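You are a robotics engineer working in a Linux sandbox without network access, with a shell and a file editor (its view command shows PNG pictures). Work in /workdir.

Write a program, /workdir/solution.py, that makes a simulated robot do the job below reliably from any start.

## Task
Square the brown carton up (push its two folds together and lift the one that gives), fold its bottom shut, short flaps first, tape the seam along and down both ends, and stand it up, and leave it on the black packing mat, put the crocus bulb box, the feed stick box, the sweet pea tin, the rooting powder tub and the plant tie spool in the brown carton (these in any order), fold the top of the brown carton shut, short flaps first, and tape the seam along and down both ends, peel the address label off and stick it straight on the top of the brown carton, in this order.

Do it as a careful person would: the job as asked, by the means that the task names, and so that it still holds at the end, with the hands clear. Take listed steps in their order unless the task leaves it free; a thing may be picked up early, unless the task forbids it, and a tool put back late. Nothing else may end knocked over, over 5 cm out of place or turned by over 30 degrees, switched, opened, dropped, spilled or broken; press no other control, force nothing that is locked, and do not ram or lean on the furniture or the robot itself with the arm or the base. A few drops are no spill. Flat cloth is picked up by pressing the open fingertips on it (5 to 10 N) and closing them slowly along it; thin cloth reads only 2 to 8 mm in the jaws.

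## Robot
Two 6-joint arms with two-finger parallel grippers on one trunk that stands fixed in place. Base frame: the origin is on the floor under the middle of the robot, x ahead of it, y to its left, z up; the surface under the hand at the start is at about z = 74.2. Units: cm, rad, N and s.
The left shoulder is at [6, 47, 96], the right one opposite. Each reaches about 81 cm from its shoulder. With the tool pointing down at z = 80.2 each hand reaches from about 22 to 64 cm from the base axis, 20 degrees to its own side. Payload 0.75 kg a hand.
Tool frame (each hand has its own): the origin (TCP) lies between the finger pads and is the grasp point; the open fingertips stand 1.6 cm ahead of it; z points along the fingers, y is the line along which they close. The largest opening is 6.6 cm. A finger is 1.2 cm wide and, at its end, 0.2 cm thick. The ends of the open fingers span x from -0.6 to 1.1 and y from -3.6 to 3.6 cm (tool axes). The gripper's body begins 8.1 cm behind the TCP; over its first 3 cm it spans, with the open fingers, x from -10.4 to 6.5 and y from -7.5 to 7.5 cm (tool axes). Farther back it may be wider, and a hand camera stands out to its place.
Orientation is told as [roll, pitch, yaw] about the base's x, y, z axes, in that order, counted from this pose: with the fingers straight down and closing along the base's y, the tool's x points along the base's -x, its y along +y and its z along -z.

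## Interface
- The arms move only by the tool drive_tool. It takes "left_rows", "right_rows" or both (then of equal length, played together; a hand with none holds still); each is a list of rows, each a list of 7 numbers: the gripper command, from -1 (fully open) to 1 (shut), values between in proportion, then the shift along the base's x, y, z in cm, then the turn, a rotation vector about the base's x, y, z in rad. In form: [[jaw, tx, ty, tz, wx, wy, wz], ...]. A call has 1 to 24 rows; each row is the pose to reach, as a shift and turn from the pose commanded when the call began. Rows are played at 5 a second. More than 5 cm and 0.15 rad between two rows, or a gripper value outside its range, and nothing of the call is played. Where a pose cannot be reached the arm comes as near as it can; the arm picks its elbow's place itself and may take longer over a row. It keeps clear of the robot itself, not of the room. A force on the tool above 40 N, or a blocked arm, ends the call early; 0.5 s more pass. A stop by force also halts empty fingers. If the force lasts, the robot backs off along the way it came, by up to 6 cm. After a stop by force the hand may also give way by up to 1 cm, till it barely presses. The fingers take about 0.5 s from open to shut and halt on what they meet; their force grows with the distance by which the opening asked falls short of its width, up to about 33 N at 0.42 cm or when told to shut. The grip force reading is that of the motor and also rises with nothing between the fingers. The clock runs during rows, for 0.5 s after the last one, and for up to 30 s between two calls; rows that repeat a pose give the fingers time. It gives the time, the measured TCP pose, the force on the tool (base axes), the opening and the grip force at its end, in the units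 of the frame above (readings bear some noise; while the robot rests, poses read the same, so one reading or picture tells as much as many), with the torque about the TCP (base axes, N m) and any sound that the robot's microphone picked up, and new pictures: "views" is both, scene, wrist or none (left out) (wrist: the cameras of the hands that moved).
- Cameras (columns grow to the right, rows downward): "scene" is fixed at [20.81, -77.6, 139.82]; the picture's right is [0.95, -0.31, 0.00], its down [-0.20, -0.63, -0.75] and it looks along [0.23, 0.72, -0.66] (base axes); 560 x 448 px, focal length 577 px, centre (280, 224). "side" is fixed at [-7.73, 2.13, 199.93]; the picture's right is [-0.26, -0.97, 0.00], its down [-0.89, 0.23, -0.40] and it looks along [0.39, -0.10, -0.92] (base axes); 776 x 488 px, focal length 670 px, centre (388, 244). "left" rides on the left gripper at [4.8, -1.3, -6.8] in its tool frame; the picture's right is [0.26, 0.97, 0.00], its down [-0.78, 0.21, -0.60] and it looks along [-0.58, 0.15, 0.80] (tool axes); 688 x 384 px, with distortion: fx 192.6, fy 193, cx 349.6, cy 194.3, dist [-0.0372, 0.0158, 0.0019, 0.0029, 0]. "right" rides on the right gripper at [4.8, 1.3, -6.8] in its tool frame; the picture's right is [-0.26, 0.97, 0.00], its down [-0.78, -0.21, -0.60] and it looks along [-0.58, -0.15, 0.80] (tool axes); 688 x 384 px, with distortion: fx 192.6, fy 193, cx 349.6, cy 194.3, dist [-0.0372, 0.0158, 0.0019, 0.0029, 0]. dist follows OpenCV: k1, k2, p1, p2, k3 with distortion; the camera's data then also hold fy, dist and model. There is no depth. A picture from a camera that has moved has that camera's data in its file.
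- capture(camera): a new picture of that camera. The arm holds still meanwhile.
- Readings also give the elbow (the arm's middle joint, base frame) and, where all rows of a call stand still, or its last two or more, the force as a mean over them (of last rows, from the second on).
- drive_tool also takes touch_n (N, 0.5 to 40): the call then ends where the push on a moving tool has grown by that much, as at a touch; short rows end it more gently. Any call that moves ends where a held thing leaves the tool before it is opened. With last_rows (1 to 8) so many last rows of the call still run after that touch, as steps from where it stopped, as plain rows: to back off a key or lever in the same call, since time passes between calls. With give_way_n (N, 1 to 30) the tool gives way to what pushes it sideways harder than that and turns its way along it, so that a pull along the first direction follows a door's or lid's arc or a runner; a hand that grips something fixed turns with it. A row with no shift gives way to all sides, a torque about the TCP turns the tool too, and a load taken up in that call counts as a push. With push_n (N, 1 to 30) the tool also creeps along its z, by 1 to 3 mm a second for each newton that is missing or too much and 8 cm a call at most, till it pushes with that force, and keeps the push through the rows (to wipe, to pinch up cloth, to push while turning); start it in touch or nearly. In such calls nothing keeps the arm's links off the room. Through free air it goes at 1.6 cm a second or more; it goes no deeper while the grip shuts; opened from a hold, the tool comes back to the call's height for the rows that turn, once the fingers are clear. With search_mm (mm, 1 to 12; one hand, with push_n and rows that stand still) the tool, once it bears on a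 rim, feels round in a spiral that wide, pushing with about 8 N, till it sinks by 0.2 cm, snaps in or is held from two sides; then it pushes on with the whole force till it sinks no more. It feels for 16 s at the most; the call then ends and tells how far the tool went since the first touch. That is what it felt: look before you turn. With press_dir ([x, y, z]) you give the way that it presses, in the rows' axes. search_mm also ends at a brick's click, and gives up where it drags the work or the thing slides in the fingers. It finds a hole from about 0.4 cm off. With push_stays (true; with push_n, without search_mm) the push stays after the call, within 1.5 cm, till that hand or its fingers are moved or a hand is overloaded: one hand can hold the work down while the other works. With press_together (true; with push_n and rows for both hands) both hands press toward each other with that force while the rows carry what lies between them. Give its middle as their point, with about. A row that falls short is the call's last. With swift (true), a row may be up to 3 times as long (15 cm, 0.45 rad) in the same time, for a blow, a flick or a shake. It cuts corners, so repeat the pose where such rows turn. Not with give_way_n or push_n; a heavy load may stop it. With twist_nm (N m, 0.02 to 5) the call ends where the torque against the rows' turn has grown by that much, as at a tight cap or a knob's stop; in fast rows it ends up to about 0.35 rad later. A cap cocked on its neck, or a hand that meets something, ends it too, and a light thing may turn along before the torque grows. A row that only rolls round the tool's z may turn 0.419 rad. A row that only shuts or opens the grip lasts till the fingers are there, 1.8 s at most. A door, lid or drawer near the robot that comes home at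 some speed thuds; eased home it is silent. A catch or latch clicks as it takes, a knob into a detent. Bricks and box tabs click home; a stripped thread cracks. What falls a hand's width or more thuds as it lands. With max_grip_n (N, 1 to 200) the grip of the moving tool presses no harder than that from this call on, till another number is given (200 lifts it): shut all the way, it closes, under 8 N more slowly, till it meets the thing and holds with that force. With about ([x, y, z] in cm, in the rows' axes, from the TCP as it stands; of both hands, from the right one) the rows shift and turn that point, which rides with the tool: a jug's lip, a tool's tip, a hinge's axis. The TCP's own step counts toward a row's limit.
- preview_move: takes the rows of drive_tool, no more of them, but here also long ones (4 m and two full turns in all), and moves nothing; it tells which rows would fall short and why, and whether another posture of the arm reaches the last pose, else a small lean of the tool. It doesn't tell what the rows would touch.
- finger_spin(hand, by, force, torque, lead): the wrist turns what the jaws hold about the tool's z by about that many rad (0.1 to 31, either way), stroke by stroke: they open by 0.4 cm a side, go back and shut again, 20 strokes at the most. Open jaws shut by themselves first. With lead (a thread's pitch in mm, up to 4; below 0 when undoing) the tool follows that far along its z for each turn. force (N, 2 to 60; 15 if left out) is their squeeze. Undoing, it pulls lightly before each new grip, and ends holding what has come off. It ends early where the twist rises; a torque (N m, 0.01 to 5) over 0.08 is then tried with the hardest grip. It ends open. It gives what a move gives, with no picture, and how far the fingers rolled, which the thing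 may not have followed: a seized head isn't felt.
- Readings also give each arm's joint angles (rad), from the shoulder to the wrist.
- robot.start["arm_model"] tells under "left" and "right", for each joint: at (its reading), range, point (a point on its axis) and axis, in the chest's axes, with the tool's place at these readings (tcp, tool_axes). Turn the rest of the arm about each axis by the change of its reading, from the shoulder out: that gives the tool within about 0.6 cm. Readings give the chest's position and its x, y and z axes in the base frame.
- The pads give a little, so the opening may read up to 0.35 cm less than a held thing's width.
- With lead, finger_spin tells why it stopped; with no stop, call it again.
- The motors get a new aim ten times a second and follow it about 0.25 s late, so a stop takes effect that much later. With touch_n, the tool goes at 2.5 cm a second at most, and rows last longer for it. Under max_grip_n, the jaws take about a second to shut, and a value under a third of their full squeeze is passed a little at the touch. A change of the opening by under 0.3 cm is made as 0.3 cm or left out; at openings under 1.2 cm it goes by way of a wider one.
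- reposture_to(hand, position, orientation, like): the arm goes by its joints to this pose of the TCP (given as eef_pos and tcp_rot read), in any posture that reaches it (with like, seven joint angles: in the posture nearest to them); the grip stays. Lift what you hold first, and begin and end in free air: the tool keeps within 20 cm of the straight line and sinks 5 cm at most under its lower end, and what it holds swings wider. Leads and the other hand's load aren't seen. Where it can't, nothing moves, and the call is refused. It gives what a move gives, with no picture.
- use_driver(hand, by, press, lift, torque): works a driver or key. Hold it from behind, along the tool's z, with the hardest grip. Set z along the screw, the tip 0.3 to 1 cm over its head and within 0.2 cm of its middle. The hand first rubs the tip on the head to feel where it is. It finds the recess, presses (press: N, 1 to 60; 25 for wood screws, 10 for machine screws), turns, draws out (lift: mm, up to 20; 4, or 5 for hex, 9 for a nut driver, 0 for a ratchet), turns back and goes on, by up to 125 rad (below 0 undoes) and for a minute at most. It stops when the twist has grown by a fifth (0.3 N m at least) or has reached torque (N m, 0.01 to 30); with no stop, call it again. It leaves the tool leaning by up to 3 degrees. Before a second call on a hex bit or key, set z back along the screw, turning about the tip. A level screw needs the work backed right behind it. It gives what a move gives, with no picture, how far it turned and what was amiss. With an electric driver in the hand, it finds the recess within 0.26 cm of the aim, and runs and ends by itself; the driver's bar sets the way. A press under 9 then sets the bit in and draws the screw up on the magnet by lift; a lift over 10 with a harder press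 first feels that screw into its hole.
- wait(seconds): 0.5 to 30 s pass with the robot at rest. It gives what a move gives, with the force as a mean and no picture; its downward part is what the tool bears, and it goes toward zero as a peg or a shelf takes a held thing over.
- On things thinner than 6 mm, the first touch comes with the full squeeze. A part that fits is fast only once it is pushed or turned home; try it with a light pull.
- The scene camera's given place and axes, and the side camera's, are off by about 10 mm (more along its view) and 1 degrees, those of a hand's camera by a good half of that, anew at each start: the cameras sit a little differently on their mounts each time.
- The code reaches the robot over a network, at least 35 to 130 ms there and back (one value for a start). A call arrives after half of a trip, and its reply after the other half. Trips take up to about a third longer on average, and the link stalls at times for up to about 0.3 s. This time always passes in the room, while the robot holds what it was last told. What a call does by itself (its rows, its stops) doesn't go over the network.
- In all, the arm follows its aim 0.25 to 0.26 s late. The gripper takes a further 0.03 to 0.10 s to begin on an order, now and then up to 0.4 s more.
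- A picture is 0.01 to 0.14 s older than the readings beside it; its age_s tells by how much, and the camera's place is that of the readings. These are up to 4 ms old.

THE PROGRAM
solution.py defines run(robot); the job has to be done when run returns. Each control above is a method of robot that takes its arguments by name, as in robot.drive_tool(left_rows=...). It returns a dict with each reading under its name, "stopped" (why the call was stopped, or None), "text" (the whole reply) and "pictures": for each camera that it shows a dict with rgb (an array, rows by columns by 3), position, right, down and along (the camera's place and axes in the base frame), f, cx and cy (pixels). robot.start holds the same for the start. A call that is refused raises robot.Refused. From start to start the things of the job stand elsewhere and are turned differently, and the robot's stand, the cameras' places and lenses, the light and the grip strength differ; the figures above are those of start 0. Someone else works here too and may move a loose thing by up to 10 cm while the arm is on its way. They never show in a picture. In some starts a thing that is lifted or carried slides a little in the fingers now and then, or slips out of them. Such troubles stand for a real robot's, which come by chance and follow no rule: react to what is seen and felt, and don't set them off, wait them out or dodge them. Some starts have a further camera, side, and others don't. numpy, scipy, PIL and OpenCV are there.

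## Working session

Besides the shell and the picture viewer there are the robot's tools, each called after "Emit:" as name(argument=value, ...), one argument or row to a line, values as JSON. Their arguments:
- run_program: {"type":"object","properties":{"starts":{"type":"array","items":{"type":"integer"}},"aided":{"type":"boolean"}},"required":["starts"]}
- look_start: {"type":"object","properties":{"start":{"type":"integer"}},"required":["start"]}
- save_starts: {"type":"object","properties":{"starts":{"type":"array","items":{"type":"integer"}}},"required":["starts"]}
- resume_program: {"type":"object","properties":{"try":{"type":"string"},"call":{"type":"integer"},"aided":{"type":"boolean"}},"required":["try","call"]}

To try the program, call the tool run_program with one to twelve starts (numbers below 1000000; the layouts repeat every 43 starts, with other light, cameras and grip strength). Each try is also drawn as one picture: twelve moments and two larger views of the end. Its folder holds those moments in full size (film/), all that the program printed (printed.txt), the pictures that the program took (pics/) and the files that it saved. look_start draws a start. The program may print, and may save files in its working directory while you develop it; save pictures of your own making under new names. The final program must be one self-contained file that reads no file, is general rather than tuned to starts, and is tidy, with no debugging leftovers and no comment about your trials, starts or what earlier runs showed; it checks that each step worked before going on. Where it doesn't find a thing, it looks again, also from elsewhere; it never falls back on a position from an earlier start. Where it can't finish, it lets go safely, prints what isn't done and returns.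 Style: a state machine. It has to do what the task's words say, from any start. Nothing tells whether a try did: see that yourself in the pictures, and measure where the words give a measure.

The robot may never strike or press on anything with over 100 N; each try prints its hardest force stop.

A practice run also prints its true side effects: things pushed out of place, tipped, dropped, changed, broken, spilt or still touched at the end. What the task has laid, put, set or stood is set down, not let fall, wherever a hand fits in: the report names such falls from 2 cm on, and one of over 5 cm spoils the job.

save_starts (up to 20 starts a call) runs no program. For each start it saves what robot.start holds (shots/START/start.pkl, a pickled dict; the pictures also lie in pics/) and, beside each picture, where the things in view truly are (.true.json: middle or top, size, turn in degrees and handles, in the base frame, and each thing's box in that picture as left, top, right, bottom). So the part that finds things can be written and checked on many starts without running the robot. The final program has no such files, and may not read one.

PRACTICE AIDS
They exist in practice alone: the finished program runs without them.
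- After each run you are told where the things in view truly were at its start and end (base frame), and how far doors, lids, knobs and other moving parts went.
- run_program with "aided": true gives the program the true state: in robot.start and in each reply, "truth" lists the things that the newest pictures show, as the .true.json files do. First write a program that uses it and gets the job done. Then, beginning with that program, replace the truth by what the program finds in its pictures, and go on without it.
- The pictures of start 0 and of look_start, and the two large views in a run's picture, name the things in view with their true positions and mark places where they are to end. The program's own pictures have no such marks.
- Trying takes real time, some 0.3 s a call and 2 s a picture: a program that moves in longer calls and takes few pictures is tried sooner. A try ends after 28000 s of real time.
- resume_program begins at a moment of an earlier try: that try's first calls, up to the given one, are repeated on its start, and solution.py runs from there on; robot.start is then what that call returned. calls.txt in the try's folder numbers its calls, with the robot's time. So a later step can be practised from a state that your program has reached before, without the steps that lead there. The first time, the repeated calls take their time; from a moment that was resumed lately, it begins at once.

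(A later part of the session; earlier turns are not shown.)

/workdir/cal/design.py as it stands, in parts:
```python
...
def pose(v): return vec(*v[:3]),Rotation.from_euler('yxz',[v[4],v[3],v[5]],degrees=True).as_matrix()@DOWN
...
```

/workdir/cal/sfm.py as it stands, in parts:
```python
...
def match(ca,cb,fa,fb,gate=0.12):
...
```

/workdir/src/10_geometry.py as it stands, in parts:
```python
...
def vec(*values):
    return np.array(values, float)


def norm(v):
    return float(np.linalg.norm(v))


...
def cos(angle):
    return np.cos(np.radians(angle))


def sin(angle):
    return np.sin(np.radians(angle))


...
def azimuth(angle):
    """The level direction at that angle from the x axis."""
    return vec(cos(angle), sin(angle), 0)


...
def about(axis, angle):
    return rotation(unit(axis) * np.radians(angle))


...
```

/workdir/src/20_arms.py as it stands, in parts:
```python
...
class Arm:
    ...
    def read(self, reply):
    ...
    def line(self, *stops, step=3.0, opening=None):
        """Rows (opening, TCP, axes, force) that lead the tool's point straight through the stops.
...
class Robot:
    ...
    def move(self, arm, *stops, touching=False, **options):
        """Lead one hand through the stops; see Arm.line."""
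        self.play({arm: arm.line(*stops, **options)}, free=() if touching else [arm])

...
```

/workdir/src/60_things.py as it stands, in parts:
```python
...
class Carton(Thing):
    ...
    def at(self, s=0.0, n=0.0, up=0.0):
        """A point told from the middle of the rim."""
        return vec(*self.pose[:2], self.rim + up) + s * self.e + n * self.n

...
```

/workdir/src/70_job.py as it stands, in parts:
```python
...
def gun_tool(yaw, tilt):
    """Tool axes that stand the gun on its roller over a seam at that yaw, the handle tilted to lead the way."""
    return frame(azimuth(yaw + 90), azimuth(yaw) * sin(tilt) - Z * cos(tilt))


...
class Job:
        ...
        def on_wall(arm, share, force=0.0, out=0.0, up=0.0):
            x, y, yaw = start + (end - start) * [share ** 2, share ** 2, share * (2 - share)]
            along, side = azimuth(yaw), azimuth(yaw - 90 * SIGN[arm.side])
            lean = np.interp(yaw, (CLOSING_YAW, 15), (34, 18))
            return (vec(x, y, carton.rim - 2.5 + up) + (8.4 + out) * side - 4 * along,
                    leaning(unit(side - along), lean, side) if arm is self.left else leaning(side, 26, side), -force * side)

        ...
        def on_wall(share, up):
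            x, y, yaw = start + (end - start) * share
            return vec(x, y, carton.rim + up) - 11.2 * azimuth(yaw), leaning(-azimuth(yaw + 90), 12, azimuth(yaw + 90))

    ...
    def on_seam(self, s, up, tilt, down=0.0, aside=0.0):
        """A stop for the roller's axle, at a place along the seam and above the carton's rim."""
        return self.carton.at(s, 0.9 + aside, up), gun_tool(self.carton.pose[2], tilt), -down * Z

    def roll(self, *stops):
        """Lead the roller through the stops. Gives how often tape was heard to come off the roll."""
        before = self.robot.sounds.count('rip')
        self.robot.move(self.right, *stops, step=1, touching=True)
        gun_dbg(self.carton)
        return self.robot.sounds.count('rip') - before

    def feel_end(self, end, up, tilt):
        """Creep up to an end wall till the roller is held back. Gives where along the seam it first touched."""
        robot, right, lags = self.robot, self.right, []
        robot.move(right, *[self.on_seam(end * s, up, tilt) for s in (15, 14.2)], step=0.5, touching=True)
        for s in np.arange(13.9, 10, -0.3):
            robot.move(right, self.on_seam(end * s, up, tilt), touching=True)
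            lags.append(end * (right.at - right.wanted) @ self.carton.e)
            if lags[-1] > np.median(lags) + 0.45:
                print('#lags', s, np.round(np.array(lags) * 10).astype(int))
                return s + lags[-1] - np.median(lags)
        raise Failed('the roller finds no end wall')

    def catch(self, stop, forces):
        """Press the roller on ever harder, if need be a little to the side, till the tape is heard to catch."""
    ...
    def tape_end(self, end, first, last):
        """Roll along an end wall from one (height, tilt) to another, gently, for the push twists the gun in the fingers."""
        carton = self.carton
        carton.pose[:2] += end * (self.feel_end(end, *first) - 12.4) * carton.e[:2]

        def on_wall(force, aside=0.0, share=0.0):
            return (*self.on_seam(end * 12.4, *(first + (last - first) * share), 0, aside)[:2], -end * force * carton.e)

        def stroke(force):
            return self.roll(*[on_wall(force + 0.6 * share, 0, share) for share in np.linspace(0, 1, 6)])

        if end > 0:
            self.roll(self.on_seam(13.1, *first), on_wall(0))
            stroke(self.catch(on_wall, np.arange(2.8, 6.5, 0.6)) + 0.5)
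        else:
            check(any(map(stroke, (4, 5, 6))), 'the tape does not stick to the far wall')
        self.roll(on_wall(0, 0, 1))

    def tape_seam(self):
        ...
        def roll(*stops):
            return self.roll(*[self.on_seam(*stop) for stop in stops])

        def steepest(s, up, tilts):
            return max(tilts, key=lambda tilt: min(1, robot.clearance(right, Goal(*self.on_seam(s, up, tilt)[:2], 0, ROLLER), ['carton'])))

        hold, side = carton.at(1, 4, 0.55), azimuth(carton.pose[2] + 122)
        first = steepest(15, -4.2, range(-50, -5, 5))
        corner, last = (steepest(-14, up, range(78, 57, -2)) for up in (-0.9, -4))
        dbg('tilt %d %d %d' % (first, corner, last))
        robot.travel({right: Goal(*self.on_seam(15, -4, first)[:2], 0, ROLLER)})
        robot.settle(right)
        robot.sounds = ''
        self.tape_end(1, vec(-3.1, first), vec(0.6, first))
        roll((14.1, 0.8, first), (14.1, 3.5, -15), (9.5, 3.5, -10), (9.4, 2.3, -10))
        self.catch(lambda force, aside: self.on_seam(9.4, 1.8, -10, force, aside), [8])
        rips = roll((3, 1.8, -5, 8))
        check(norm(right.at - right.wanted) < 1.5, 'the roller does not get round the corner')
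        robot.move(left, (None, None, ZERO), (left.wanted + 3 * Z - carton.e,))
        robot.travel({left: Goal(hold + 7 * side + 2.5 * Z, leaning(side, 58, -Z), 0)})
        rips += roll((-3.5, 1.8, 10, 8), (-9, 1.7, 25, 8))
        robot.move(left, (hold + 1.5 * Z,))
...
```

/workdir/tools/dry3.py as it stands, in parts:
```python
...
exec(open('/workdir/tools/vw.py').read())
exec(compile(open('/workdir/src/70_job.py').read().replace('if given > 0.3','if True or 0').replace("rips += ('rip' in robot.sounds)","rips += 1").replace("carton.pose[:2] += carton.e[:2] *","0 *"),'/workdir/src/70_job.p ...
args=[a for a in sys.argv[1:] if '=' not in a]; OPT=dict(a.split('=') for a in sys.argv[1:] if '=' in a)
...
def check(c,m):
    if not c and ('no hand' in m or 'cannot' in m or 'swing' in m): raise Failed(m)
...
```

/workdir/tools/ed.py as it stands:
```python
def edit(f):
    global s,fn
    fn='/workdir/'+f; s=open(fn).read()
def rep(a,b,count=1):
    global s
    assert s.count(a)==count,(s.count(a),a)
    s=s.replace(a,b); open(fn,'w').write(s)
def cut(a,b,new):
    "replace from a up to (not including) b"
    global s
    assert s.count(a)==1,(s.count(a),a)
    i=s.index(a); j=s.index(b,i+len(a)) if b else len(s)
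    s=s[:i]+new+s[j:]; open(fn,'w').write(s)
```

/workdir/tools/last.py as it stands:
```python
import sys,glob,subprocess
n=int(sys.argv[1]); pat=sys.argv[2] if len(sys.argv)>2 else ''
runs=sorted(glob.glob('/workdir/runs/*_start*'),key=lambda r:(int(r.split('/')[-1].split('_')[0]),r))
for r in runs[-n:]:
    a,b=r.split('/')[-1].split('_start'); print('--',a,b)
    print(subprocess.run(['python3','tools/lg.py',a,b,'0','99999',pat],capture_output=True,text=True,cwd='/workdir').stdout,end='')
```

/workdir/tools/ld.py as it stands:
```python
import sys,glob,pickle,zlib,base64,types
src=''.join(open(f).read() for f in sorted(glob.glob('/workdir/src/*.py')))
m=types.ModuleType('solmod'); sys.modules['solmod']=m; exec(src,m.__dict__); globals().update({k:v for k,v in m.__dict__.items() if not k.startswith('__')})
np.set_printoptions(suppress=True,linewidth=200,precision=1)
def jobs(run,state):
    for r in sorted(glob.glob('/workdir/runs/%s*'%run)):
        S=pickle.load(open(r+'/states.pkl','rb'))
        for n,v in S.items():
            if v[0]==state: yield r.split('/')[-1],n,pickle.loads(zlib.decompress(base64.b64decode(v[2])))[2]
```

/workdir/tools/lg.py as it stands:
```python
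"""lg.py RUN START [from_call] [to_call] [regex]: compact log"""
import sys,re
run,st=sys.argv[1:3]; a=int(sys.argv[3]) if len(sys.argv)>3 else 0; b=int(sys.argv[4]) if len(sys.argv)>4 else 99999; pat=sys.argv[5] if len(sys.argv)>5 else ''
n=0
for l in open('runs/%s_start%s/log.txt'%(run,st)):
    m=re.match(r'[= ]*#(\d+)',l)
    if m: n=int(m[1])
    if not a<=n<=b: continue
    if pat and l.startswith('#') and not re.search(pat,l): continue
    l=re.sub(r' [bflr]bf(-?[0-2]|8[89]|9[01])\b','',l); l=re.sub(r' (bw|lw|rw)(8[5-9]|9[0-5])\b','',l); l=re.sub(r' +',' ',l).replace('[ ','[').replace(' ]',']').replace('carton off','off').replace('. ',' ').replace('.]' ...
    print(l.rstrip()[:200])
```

```bash
cd /workdir; cat > tmp/e.py <<'EOF'
exec(open('tools/ed.py').read()); edit('src/70_job.py')
rep('''        return self.carton.at(s, 0.9 + aside, up), gun_tool(self.carton.pose[2], tilt), -down * Z''',
'''        yaw, skew = self.carton.pose[2:4]
        tool = gun_tool(yaw - skew * (abs(s) > 12.3), tilt) @ about(Y, -2)
        return self.carton.at(s, 1.2 + aside, up), tool, -down * Z''')
rep('''        robot.move(right, *[self.on_seam(end * s, up, tilt) for s in (15, 14.2)], step=0.5, touching=True)
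        for s in np.arange(13.9, 10, -0.3):''','''        start = 14.7 - end / 2
        robot.move(right, *[self.on_seam(end * s, up, tilt) for s in (start + 0.8, start)], step=0.5, touching=True)
        for s in np.arange(start - 0.3, 10, -0.3):''')
cut("        if end > 0:\n","        self.roll(on_wall(0, 0, 1))",'''        force = 3.0
        if end > 0:
            self.roll(self.on_seam(13.1, *first), on_wall(0))
            force = self.catch(on_wall, np.arange(2.8, 6.5, 0.6))
        check(any(stroke(force + more) for more in (1.5, 2.3, 3.1)), 'the tape does not stick to an end wall')
''')
rep("vec(-3.1, first), vec(0.6, first)","vec(-3.1, first), vec(0.8, first)")
rep("range(78, 57, -2)","range(74, 57, -2)")
EOF
python3 tmp/e.py; cat > tmp/t.py <<'EOF'
exec(open('tools/ld.py').read())
t=gun_tool(-45,0)@about(Y,-2); print(-t[:,0]@azimuth(45))
for r,n,J in jobs('172','put_gun_away'): print(r[-2:],int(J.carton.rim),J.carton.pose[3].round(1),end='; ')
EOF
python3 tmp/t.py
```

```text
-0.03489949670250097
45 91 -1.2; 49 91 0.2; 49 84 -4.0; 51 91 1.9; 51 84 -2.8; 55 91 0.4; 55 84 -3.3; 59 91 -1.7; 59 84 -3.1; 60 91 0.2; 61 91 0.1; 61 84 -3.8; 62 91 0.8; 63 91 -0.1; 63 84 -4.0; 64 91 -0.1; 65 91 3.0; 65 84 -2.6; 
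```

```bash
cd /workdir; ./mk -r 172 'seal:*' FIRST=x_seal SIDE=1 tmp/look.py >/dev/null
```

```text
(no output)
```

Emit:
resume_program(
  try="172_start57",
  call=161,
  aided=true,
)

```text
start 57: the program ran to its end; ended at 391 s after 97 calls; force stops 0; side effects: sw gun is still touched; picture: runs/193_start57/film.png
truly, at the start (base frame, cm): brown carton middle [43.5, -9.5, 74.4], turned -90.0 degrees; black packing mat top [43.5, -17.0, 74.2], turned 90.0 degrees; crocus bulb box middle [32.5, 18.8, 76.0], turned -115.0 degrees; brown carton inside top [39.0, -9.5, 82.0], turned -90.0 degrees; feed stick box middle [45.0, 12.5, 75.2], turned -87.0 degrees; sweet pea tin middle [53.0, 8.1, 75.2], turned -117.0 degrees; rooting powder tub middle [64.0, -10.7, 76.0], turned -69.0 degrees; plant tie spool middle [61.9, 14.8, 76.0], turned -19.0 degrees; address label middle [66.5, -27.0, 81.5], turned -90.0 degrees; brown carton left bottom flap middle [35.0, -6.0, 75.0], turned to 0.0 degrees (shut 90.0, open 0.0); brown carton left wall middle [43.5, -6.0, 75.0], turned to 2.0 degrees (shut 90.0, open 0.0); brown carton front bottom flap middle [34.6, -9.5, 74.4], turned to 0.0 degrees (shut 90.0, open 0.0); brown carton back bottom flap middle [34.6, -24.5, 75.3], turned to 0.0 degrees (shut 90.0, open 0.0); brown carton back wall middle [43.5, -24.5, 75.3], turned to 178.0 degrees (shut 90.0, open 0.0); brown carton right bottom flap middle [35.0, -28.0, 74.6], turned to -0.0 degrees (shut 90.0, open 0.0); brown carton left top flap middle [52.0, -6.0, 75.0], turned to 0.0 degrees (shut 90.0, open 0.0)
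truly, at the end (base frame, cm): brown carton middle [44.7, -5.7, 86.8], turned 138.0 degrees; crocus bulb box middle [33.7, 29.2, 76.0], turned -32.0 degrees; brown carton inside top [39.6, -11.4, 91.3], turned 138.0 degrees; feed stick box middle [45.0, 12.5, 75.2], turned -87.0 degrees; sweet pea tin middle [53.0, 8.1, 75.2], turned -117.0 degrees; rooting powder tub middle [55.1, 19.7, 76.0], turned -6.0 degrees; plant tie spool middle [61.9, 14.8, 76.0], turned -19.0 degrees; address label middle [66.5, -27.0, 81.5], turned -90.0 degrees; red tape gun middle [61.5, -31.6, 112.0], turned 167.0 degrees; brown carton right wall middle [31.1, -3.6, 86.8], turned to 87.6 degrees (shut 90.0, open 0.0); brown carton right bottom flap middle [33.8, -6.3, 91.3], turned to 93.9 degrees (shut 90.0, open 0.0); brown carton front bottom flap middle [42.2, -8.5, 91.9], turned to 90.3 degrees (shut 90.0, open 0.0); brown carton right top flap middle [31.1, -3.6, 78.4], turned to -0.0 degrees (shut 90.0, open 0.0); brown carton back bottom flap middle [36.5, -13.8, 91.9], turned to 90.3 degrees (shut 90.0, open 0.0); brown carton back wall middle [33.9, -16.6, 86.8], turned to 92.4 degrees (shut 90.0, open 0.0); brown carton left bottom flap middle [44.9, -16.0, 91.4], turned to 91.6 degrees (shut 90.0, open 0.0)
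truly, parts that move: brown carton left bottom flap turns from 90 (shut) to 0 (open) degrees: 0 at the start, 0 to 91.7 on the way, 91.6 at the end; brown carton left wall turns from 90 (shut) to 0 (open) degrees: 2 at the start, 2 to 87.6 on the way, 87.6 at the end; brown carton front bottom flap turns from 90 (shut) to 0 (open) degrees: 0 at the start, 0 to 90.4 on the way, 90.3 at the end; brown carton back bottom flap turns from 90 (shut) to 0 (open) degrees: 0 at the start, -1.4 to 90.5 on the way, 90.3 at the end; brown carton back wall turns from 90 (shut) to 0 (open) degrees: 178 at the start, 92.4 to 178 on the way, 92.4 at the end; brown carton right bottom flap turns from 90 (shut) to 0 (open) degrees: -0 at the start, -0 to 94.2 on the way, 93.9 at the end; brown carton left top flap turns from 90 (shut) to 0 (open) degrees: 0 at the start, 0 to 0 on the way, 0 at the end; brown carton right wall turns from 90 (shut) to 0 (open) degrees: 87.4 at the start, 87.4 to 87.6 on the way, 87.6 at the end
15:17:20 FAILED the tape does not stick along the seam
 end #258 t390 real 104
```

Emit:
resume_program(
  try="172_start64",
  call=585,
  aided=true,
)

```text
start 64: the program ran to its end; ended at 1068 s after 80 calls; force stops 0; side effects: sw gun is still touched; picture: runs/194_start64/film.png
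truly, at the start (base frame, cm): brown carton middle [38.5, 0.5, 74.4], turned -90.0 degrees; black packing mat top [38.5, -7.0, 74.2], turned 90.0 degrees; crocus bulb box middle [33.4, 27.2, 76.0], turned -89.0 degrees; brown carton inside top [34.0, 0.5, 82.0], turned -90.0 degrees; feed stick box middle [42.5, 24.8, 75.2], turned -70.0 degrees; sweet pea tin middle [54.4, 19.2, 75.1], turned -37.0 degrees; rooting powder tub middle [56.6, 27.4, 76.0], turned -85.0 degrees; plant tie spool middle [56.5, 3.4, 76.0], turned 29.0 degrees; address label middle [61.5, -17.0, 81.5], turned -90.0 degrees; brown carton back bottom flap middle [29.6, -14.5, 75.3], turned to 0.0 degrees (shut 90.0, open 0.0); brown carton back wall middle [38.5, -14.5, 75.3], turned to 178.0 degrees (shut 90.0, open 0.0); brown carton left wall middle [38.5, 4.0, 75.0], turned to 2.0 degrees (shut 90.0, open 0.0); brown carton left bottom flap middle [30.0, 4.0, 75.0], turned to 0.0 degrees (shut 90.0, open 0.0); brown carton left top flap middle [47.0, 4.0, 75.0], turned to 0.0 degrees (shut 90.0, open 0.0); brown carton front bottom flap middle [29.6, 0.5, 74.4], turned to 0.0 degrees (shut 90.0, open 0.0); brown carton back top flap middle [47.4, -14.5, 75.3], turned to 0.0 degrees (shut 90.0, open 0.0)
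truly, at the end (base frame, cm): brown carton middle [31.9, -16.2, 79.4], turned 133.0 degrees; rooting powder tub middle [35.3, -12.8, 80.9], turned 79.0 degrees; plant tie spool middle [39.7, -8.1, 81.5], turned -141.0 degrees; address label middle [61.5, -17.0, 81.5], turned -90.0 degrees; red tape gun middle [58.1, -32.8, 105.5], turned 172.0 degrees; brown carton right top flap middle [32.4, -5.2, 84.0], turned to 92.0 degrees (shut 90.0, open 0.0); brown carton right wall middle [29.7, -2.5, 79.4], turned to 87.4 degrees (shut 90.0, open 0.0); brown carton back top flap middle [40.5, -7.3, 86.8], turned to 53.2 degrees (shut 90.0, open 0.0); brown carton front top flap middle [34.1, -14.1, 86.8], turned to 53.4 degrees (shut 90.0, open 0.0); brown carton back wall middle [42.7, -5.3, 79.4], turned to 92.6 degrees (shut 90.0, open 0.0); brown carton left top flap middle [42.2, -16.2, 83.8], turned to 95.0 degrees (shut 90.0, open 0.0); brown carton left wall middle [44.9, -18.9, 79.4], turned to 87.4 degrees (shut 90.0, open 0.0); label feeder middle [64.1, -17.0, 77.7], turned -90.0 degrees
truly, parts that move: brown carton back bottom flap turns from 90 (shut) to 0 (open) degrees: 0 at the start, 0 to 90 on the way, 90 at the end; brown carton back wall turns from 90 (shut) to 0 (open) degrees: 178 at the start, 92.6 to 178 on the way, 92.6 at the end; brown carton left wall turns from 90 (shut) to 0 (open) degrees: 2 at the start, 2 to 87.4 on the way, 87.4 at the end; brown carton left bottom flap turns from 90 (shut) to 0 (open) degrees: 0 at the start, 0 to 89.8 on the way, 89.7 at the end; brown carton left top flap turns from 90 (shut) to 0 (open) degrees: 0 at the start, 0 to 95.1 on the way, 95 at the end; brown carton front bottom flap turns from 90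 (shut) to 0 (open) degrees: 0 at the start, 0 to 90.1 on the way, 90 at the end; brown carton back top flap turns from 90 (shut) to 0 (open) degrees: 0 at the start, -38.1 to 90.4 on the way, 53.2 at the end; brown carton front top flap turns from 90 (shut) to 0 (open) degrees: -37.4 at the start, -37.4 to 90.4 on the way, 53.4 at the end
15:19:27 FAILED the tape does not stick to an end wall
 end #665 t1068 real 84
```

```bash
cd /workdir; python3 tools/last.py 2 'rel|inhand|lags' | sed 's/ F \[[-0-9 ]*\]//' | cut -c1-100
```

```text
-- 193 57
== #161 t264 r0 x_seal
 #169 MOVED brown carton by [-0.7 -0.6 0 1 0] in seal>fold_long_flaps
#189 inhand h[-4.6 0.3 -1.1] c[4.7 -1.4 -1.3] lean -2.8 w1.86 roll 10.5
#191 inhand h[-4 0.4 -1] c[5.2 -1.4 -1.5] lean -3.9 w1.86
#lags 12.399999999999995 [-2 -2 -2 -2 0 3]
#202 [12.5 1.2 -3.4] rel [12.5 -0.5 -3.9 -49.7 1.5] w1.86 off [-0.8 0 1.9]
#205 [12.2 1.2 -3.4] rel [12.2 -0.3 -3.9 -50 1] w1.86 off [-0.8 0 1.9]
#208 [12.1 1.2 -3.4] rel [12.2 -0.3 -3.9 -50 1] w1.86 off [-0.8 0 1.9]
 #209 heard rip
#211 [12.1 1.2 -3.3] rel [12.2 -0.3 -3.9 -50 1] w1.86 off [-0.8 0 1.9]
 #212 heard rip
#214 [11.5 1.2 0.4] rel [12.2 -1.3 -1 -48.3 4.9] w1.95 off [-0.8 0 1.9]
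#217 [11.7 1.2 0.4] rel [12.4 -1.3 -1 -47.6 4.9] w1.92 off [-0.8 0 1.9]
#221 [9.3 1.2 2.3] rel [10 -0.9 1.6 -8.9 1.3] w1.86 off [-0.8 0 1.9]
#224 [9.6 1.2 1.8] rel [9.9 -1.2 1.4 -9.4 1.7] w1.86 off [-0.8 0 1.9]
#227 [9.1 1.3 1.9] rel [9.3 -0.9 1.4 -10.7 1.3] w1.86 off [-0.8 0 1.9]
#230 [9.5 -0.2 1.7] rel [9.4 -1.8 1.3 -10.6 0.4] w1.89 off [-0.8 -0.2 1.9]
#233 [9.1 -0.2 2] rel [9.3 -1.8 1.4 -11 -0] w1.86 off [-0.8 -0.1 1.9]
 #234 heard rip
#236 [9.6 2.5 1.7] rel [9.6 -1.1 1.3 -9.9 5.5] w1.89 off [-0.8 0.1 1.9]
#239 [3.4 1.1 1.6] rel [3.3 -1.5 1.4 -5.6 6.5] w1.89 off [-0.8 -1.2 1.9]
 #242 heard snap
#244 [-9 1.2 1.8] rel [-8.3 -1.4 1.4 25.3 5.7] w1.86 off [-0.8 -0.9 1.9]
#249 [-14.9 1.1 -0.6] rel [-13.9 -1 -0.6 74.4 2.8] w1.86 off [-0.9 -0.7 1.9]
FAILED the tape does not stick along the seam
end #258 t390 real 104
-- 194 64
== #585 t973 r0 x_seal
 #588 MOVED brown carton by [-0.7 -0.8 0 1 0] in seal>fold_long_flaps
#613 inhand h[-4.5 0.1 -0.9] c[4.8 -1.7 -2] lean -7.6 w2.07 roll 10.5
#617 inhand h[-4.7 0 -1] c[4.7 -1.7 -1.8] lean -6.6 w2.07
#lags 12.099999999999994 [-1 -1 0 1 0 1 6]
#629 [12.5 1.3 -3.1] rel [12.7 -0.7 -3.4 -24.4 4.4] w2.07 off [-0.2 0 0.1]
#632 [12 1.1 -3.1] rel [12.4 -0.7 -3.4 -24.7 4.8] w2.07 off [-0.2 0 0.1]
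#635 [12 1.2 -3] rel [12.3 -0.6 -3.4 -25.1 4.4] w2.07 off [-0.2 0 0.1]
#638 [12 1.2 -3] rel [12.5 -0.7 -3.5 -24.4 4.4] w2.07 off [-0.2 0 0.1]
#641 [11.8 1.1 -2.9] rel [12.3 -0.7 -3.5 -25.1 4.4] w2.08 off [-0.2 0 0.1]
#644 [11.7 1.1 -2.9] rel [12.3 -0.7 -3.5 -25.1 4.4] w2.08 off [-0.2 0 0.1]
 #645 heard rip
#647 [11.4 1 -2.9] rel [12.3 -1.1 -3.6 -24.7 5.6] w2.10 off [-0.2 0 0.1]
#650 [10.6 1 0.9] rel [12.4 -1.3 -0.4 -22.9 7.3] w2.08 off [-0.2 0 0.1]
#653 [10.4 1.1 1] rel [12.4 -1.4 -0.4 -22.5 7.7] w2.10 off [-0.2 0 0.1]
#656 [10.1 1 0.9] rel [12.4 -1.4 -0.8 -21.7 7.7] w2.11 off [-0.2 0 0.1]
FAILED the tape does not stick to an end wall
 #658 heard snap
end #665 t1068 real 84
```

```bash
cd /workdir; head -c 900 runs/193_start57/gun.txt; echo; ls runs/1[6-9]*/gun.txt | tr '\n' ' '; python3 - <<'EOF'
import json,glob
for f in glob.glob('/workdir/shots/0/pics/*scene*.true.json')[:1]:
    for t in json.load(open(f)) if isinstance(json.load(open(f)),list) else json.load(open(f)).get('things'):
        if 'gun' in t['name']: print(t)
EOF
```

```text
(202, {'name': 'red tape gun', 'centre': [58.8, -29.7, 93.2], 'size': [30.7, 12.5, 5.8], 'yaw': 138.0, 'tilt': 90, 'foot_top_z': [78.6, 107.8], 'handles': [[63.3, -33.7, 100.5]]}, {'name': 'brown carton', 'centre': [44.6, -5.8, 86.8], 'size': [22.0, 10.1, 0.4], 'yaw': 138.0, 'tilt': 90, 'foot_top_z': [81.8, 91.9]}, [62.1344720225016, -30.968467204240998, 97.65282878171249], [[-0.5439232242588076, -0.4641755341638025, 0.6990626578466708], [0.5479324420323833, 0.4344915229893916, 0.7148336557681012], [-0.6355450928772338, 0.771853736101671, 0.01800680386854842]], [40.07236659528567, -12.084098648990159, -43.92714217118419, -1.3406859474402397, 90.0, 90.0, 90.0, 90.0], 91.8)
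(205, {'name': 'red tape gun', 'centre': [58.7, -29.5, 93.1], 'size': [30.7, 12.5, 5.8], 'yaw': 138.0, 'tilt': 90, 'foot_top_z': [78.5, 107.7], 'handles': [[63.2, -33.6, 100.4]]}, {'name': 'brown carton', 'centre': [44.
runs/160_start48/gun.txt runs/161_start52/gun.txt runs/162_start54/gun.txt runs/163_start54/gun.txt runs/164_start52/gun.txt runs/165_start56/gun.txt runs/167_start54/gun.txt runs/168_start52/gun.txt runs/169_start44/gun.txt runs/170_start48/gun.txt runs/173_start57/gun.txt runs/174_start61/gun.txt runs/176_start57/gun.txt runs/177_start64/gun.txt runs/178_start64/gun.txt runs/179_start57/gun.txt runs/182_start57/gun.txt runs/183_start57/gun.txt runs/184_start57/gun.txt runs/185_start64/gun.txt runs/186_start61/gun.txt runs/191_start57/gun.txt runs/192_start64/gun.txt runs/193_start57/gun.txt runs/194_start64/gun.txt 
```

```bash
cd /workdir; cat > tmp/g2.py <<'EOF'
import numpy as np,re,sys
az=lambda a: np.array([np.cos(np.radians(a)),np.sin(np.radians(a)),0])
import glob
for run in sys.argv[1:]:
    d=glob.glob('runs/%s_*'%run)[0]
    heard={}
    for l in open(d+'/log.txt'):
        m=re.match(r' *#(\d+) heard (.*)',l)
        if m: heard[int(m[1])]=m[2]
    prev=0; print('\n--',d[5:],end=' ')
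    for l in open(d+'/gun.txt'):
        n,g,c,p,tool,pose,rim=eval(l); tool=np.array(tool); p=np.array(p)
        w=np.array(g['handles'][0])-g['centre']; w/=np.linalg.norm(w)
        yaw=c['yaw'] if c else pose[2]; yaw=(yaw-pose[2]+90)%180-90+pose[2]
        skew=2.4 if rim>90 else -2.5; e,nn=az(yaw),az(yaw+90)
        el=90-g['tilt']      # body z elevation
        # body z is up when lying, = -tool z -> toward -n
        best=min((abs((-az(yaw+90+a)*np.cos(np.radians(el))+np.array([0,0,np.sin(np.radians(el))]))@w),a) for a in np.arange(-15,15,0.1))
        k=p+tool@[18.6,3.36,-0.8]-np.r_[pose[:2],rim]; s=k@az(pose[2])
        h=''.join(v.replace('rip','r').replace('snap','S').replace(', ','') for q,v in heard.items() if prev<q<=n); 
        if n-prev>25: print('\n  ',end=''); h=h[-1:]*0
        prev=n
        if abs(s)>11.5 and abs(s)<13.3 and k[2]<1 or (s>10 and k[2]<1.2): print('%s%+.0f%s'%('N' if s>0 else 'F',best[1]+skew,h and ':'+h),end=' ')
        elif abs(s)<10 and k[2]<2.15: print('T%+d%s'%(el,h and ':'+h),end=' ')
        else: print('.'+h,end=' ')
EOF
python3 tmp/g2.py 160 161 162 163 164 165 167 168 169 170 173 174 176 177 178 179 182 183 184 185 186 191 192 193 194
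```

```text
-- 160_start48 
  N-1 N-2:rr T+0:rr T-2:rrr .r F+0:r F-0:r 
-- 161_start52 
  N+1 N+1:rr T+0:rr T+1:rrr .r .r F+2:r 
-- 162_start54 
  T-2 T-1 T-1:r T+0:r T+0:r T+0 T+1 T+1 T+1 T+2 T+2 
-- 163_start54 
  N+0 N-4 N-6 N-7 
-- 164_start52 
  N-5 N-3:r T-6 T-7:S . 
-- 165_start56 
  N+3 N+2:r T+1:rrr T+1:rrr .r F-2:r F-2:r 
-- 167_start54 
  N-0 N+0:r T+0:rrr T-1:rrr .r F+1:r F-1:r 
-- 168_start52 
  N-5 N-2:r T+0:rrr T-3:rrr .r F-2:r F-3:r 
-- 169_start44 
  N+2 N+2:r T+0:rr T+0:rrr .r F-2:r F-2:r 
-- 170_start48 
  N+3 N+3:r T+0:rrr T+0:rrrr .r F+1:r F-1:r 
-- 173_start57 
  N-7 N-7 N-5 N-9 N-8 N-8 
-- 174_start61 
  N-3 N-4:r T+0:rr T+0:rrr .r F-3:r F-4:rr 
-- 176_start57 
  N+1 N+1 N+1 N+1:r N-1:r N+1 . T+0:r T+0:rr T+0:rrr .r F-1 F-2 F-2 F-2 F-2 F-2:r .r F-5 .S 
-- 177_start64 
  N-5 N-7 N-7:r N-5 . T-2:r T+0:rr T+0:rrrr .r F-9 F-18 F-18 F-18 F-18 F-18 F-18 F-18 F-18 F-18 F-18 F-18 . F-18 F-18 F-18 F-18 F-18 F-18 . F-18 
-- 178_start64 
  N-3 N-2 N-2 N-2:r N-3:r N-3 . T+0:r T+0:r T+0:rrrr .r F-2:r F-2 .S 
-- 179_start57 
  N+1 N+2 N+2 N+1:r N+1 N-1:r N-1 . T-7 T-7 T-7 T-6:Sr T+0 T-3 
-- 182_start57 
  N+3 N+3 N+3 N+3 N+3:r N+3 N+7:r N+5 . T-6 T-6 T-9 T-9 T-4 T-5 
-- 183_start57 
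  N+3 N+4 N+4 N+4 N+4:r N+5:r N+4 . T-1:r T+0:rr T+1:rrr .r F-1:r F-2 .S 
-- 184_start57 
  N+4 N+5 N+4 N+4:r N+8 N+9 . T-1:Sr T+0:rr T+0:rrr .r F-1 F-3 . 
  N+6 N+7 N+7 N+7:r N+9:r N+7 . T+0:r T+1:rr T+4:rrr .r F+1 F-0:r F+0 .S 
-- 185_start64 
  N-2 N-2 N-2 N-2 N-1:r N+0:r N+0 . T+2:r T+3:rr T+3:rrr .r F-6 F-9:r F-9 .S 
-- 186_start61 
  N-0 N-1:r N+2:r N+1 . T+0:r T+1:rr T+2:rrrr .r F-4:rr F-4 .S 
-- 191_start57 
  N+1 N+1 N+1 N+0:r N+3 N+1 . T-2 T-2 T-2:Sr T+0:rr T+0:rrrr .r F-2:rr F-2 .S 
  N+1 N-0 N+1:r N+0 N-0 . T+0:Sr T+0:rr T+0:rrrr .r F-5:r F-5 F-5 
  N+5 N+6 N+6 N+6:r N+7 N+6 . T+1:Sr T+3 T+5:S . 
  N+4 N+4 N+4 N+4:r N+6 N+7 . T+0:Sr T+3:r T+5:S . 
  N+2 N+1 N+2:r N+0 N+2 . T-2:Sr T+0:rr T+0:rrrr .r F-6:r F-7 .S 
  N+5 N+5 N+5:r N+8 N+7 . T+1:Sr T+2:rr T+4:rrrr .r F-6 F-7 F-8 
-- 192_start64 
  N-1 N-1 N-1 N-1:r N+0 N+2 . T+2 T+2 T+2 T+2 T+4:Sr T+5:rr T+6:rrrr .r F-9:rr F-10 .S 
  N-5 N-4 N-4:r N-3:r N-3 . T+3:r T+3:rr T+1:rrrr .r F-8:rrr F-9 .S 
-- 193_start57 
  N+3 N+2 N+2 N+2:r N+10:r N+10 . T+2 T+1 T+1 T+0 T+6:r T+7 T+5:S . 
-- 194_start64 
  N-5 N-3 N-4 N-5 N-4 N-4 N+0:r N+4 N+6 N+6 
```

```bash
cd /workdir; cat > tmp/ihv.py <<'EOF'
import sys,glob,cv2,numpy as np,re
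def pics(d,cam='right'):
    C=[l.split() for l in open(d+'calls.txt') if re.match(r'\d',l)]
    caps=[int(c[0]) for c in C if c[3]=='capture']
    fs=[f for k,f in sorted((int(f.split('/')[-1].split('_')[0]),f) for f in glob.glob(d+'pics/*.png')) if k>0]
    return {c:f for c,f in zip(caps[::-1],fs[::-1]) if cam in f.split('/')[-1]}
if __name__=='__main__':
    ims=[]
    for a in sys.argv[1:]:
        run,c=a.split(':'); m=pics(glob.glob('runs/%s_*/'%run)[0]); im=cv2.imread(m[int(c)])[:,20:520].copy()
        for x in range(0,500,50): cv2.line(im,(x,0),(x,384),(0,255,0),1) if x%100==0 else 0
        for y in range(0,384,100): cv2.line(im,(0,y),(500,y),(0,255,0),1)
        cv2.putText(im,a,(380,20),0,0.7,(255,0,0),2); ims.append(im)
    cv2.imwrite('tmp/a.png',np.vstack([np.hstack(ims[i:i+3]) for i in range(0,len(ims),3)]))
EOF
python3 tmp/ihv.py 193:211 193:214 193:221 193:236 191:218 191:222
```

```text
(no output)
```

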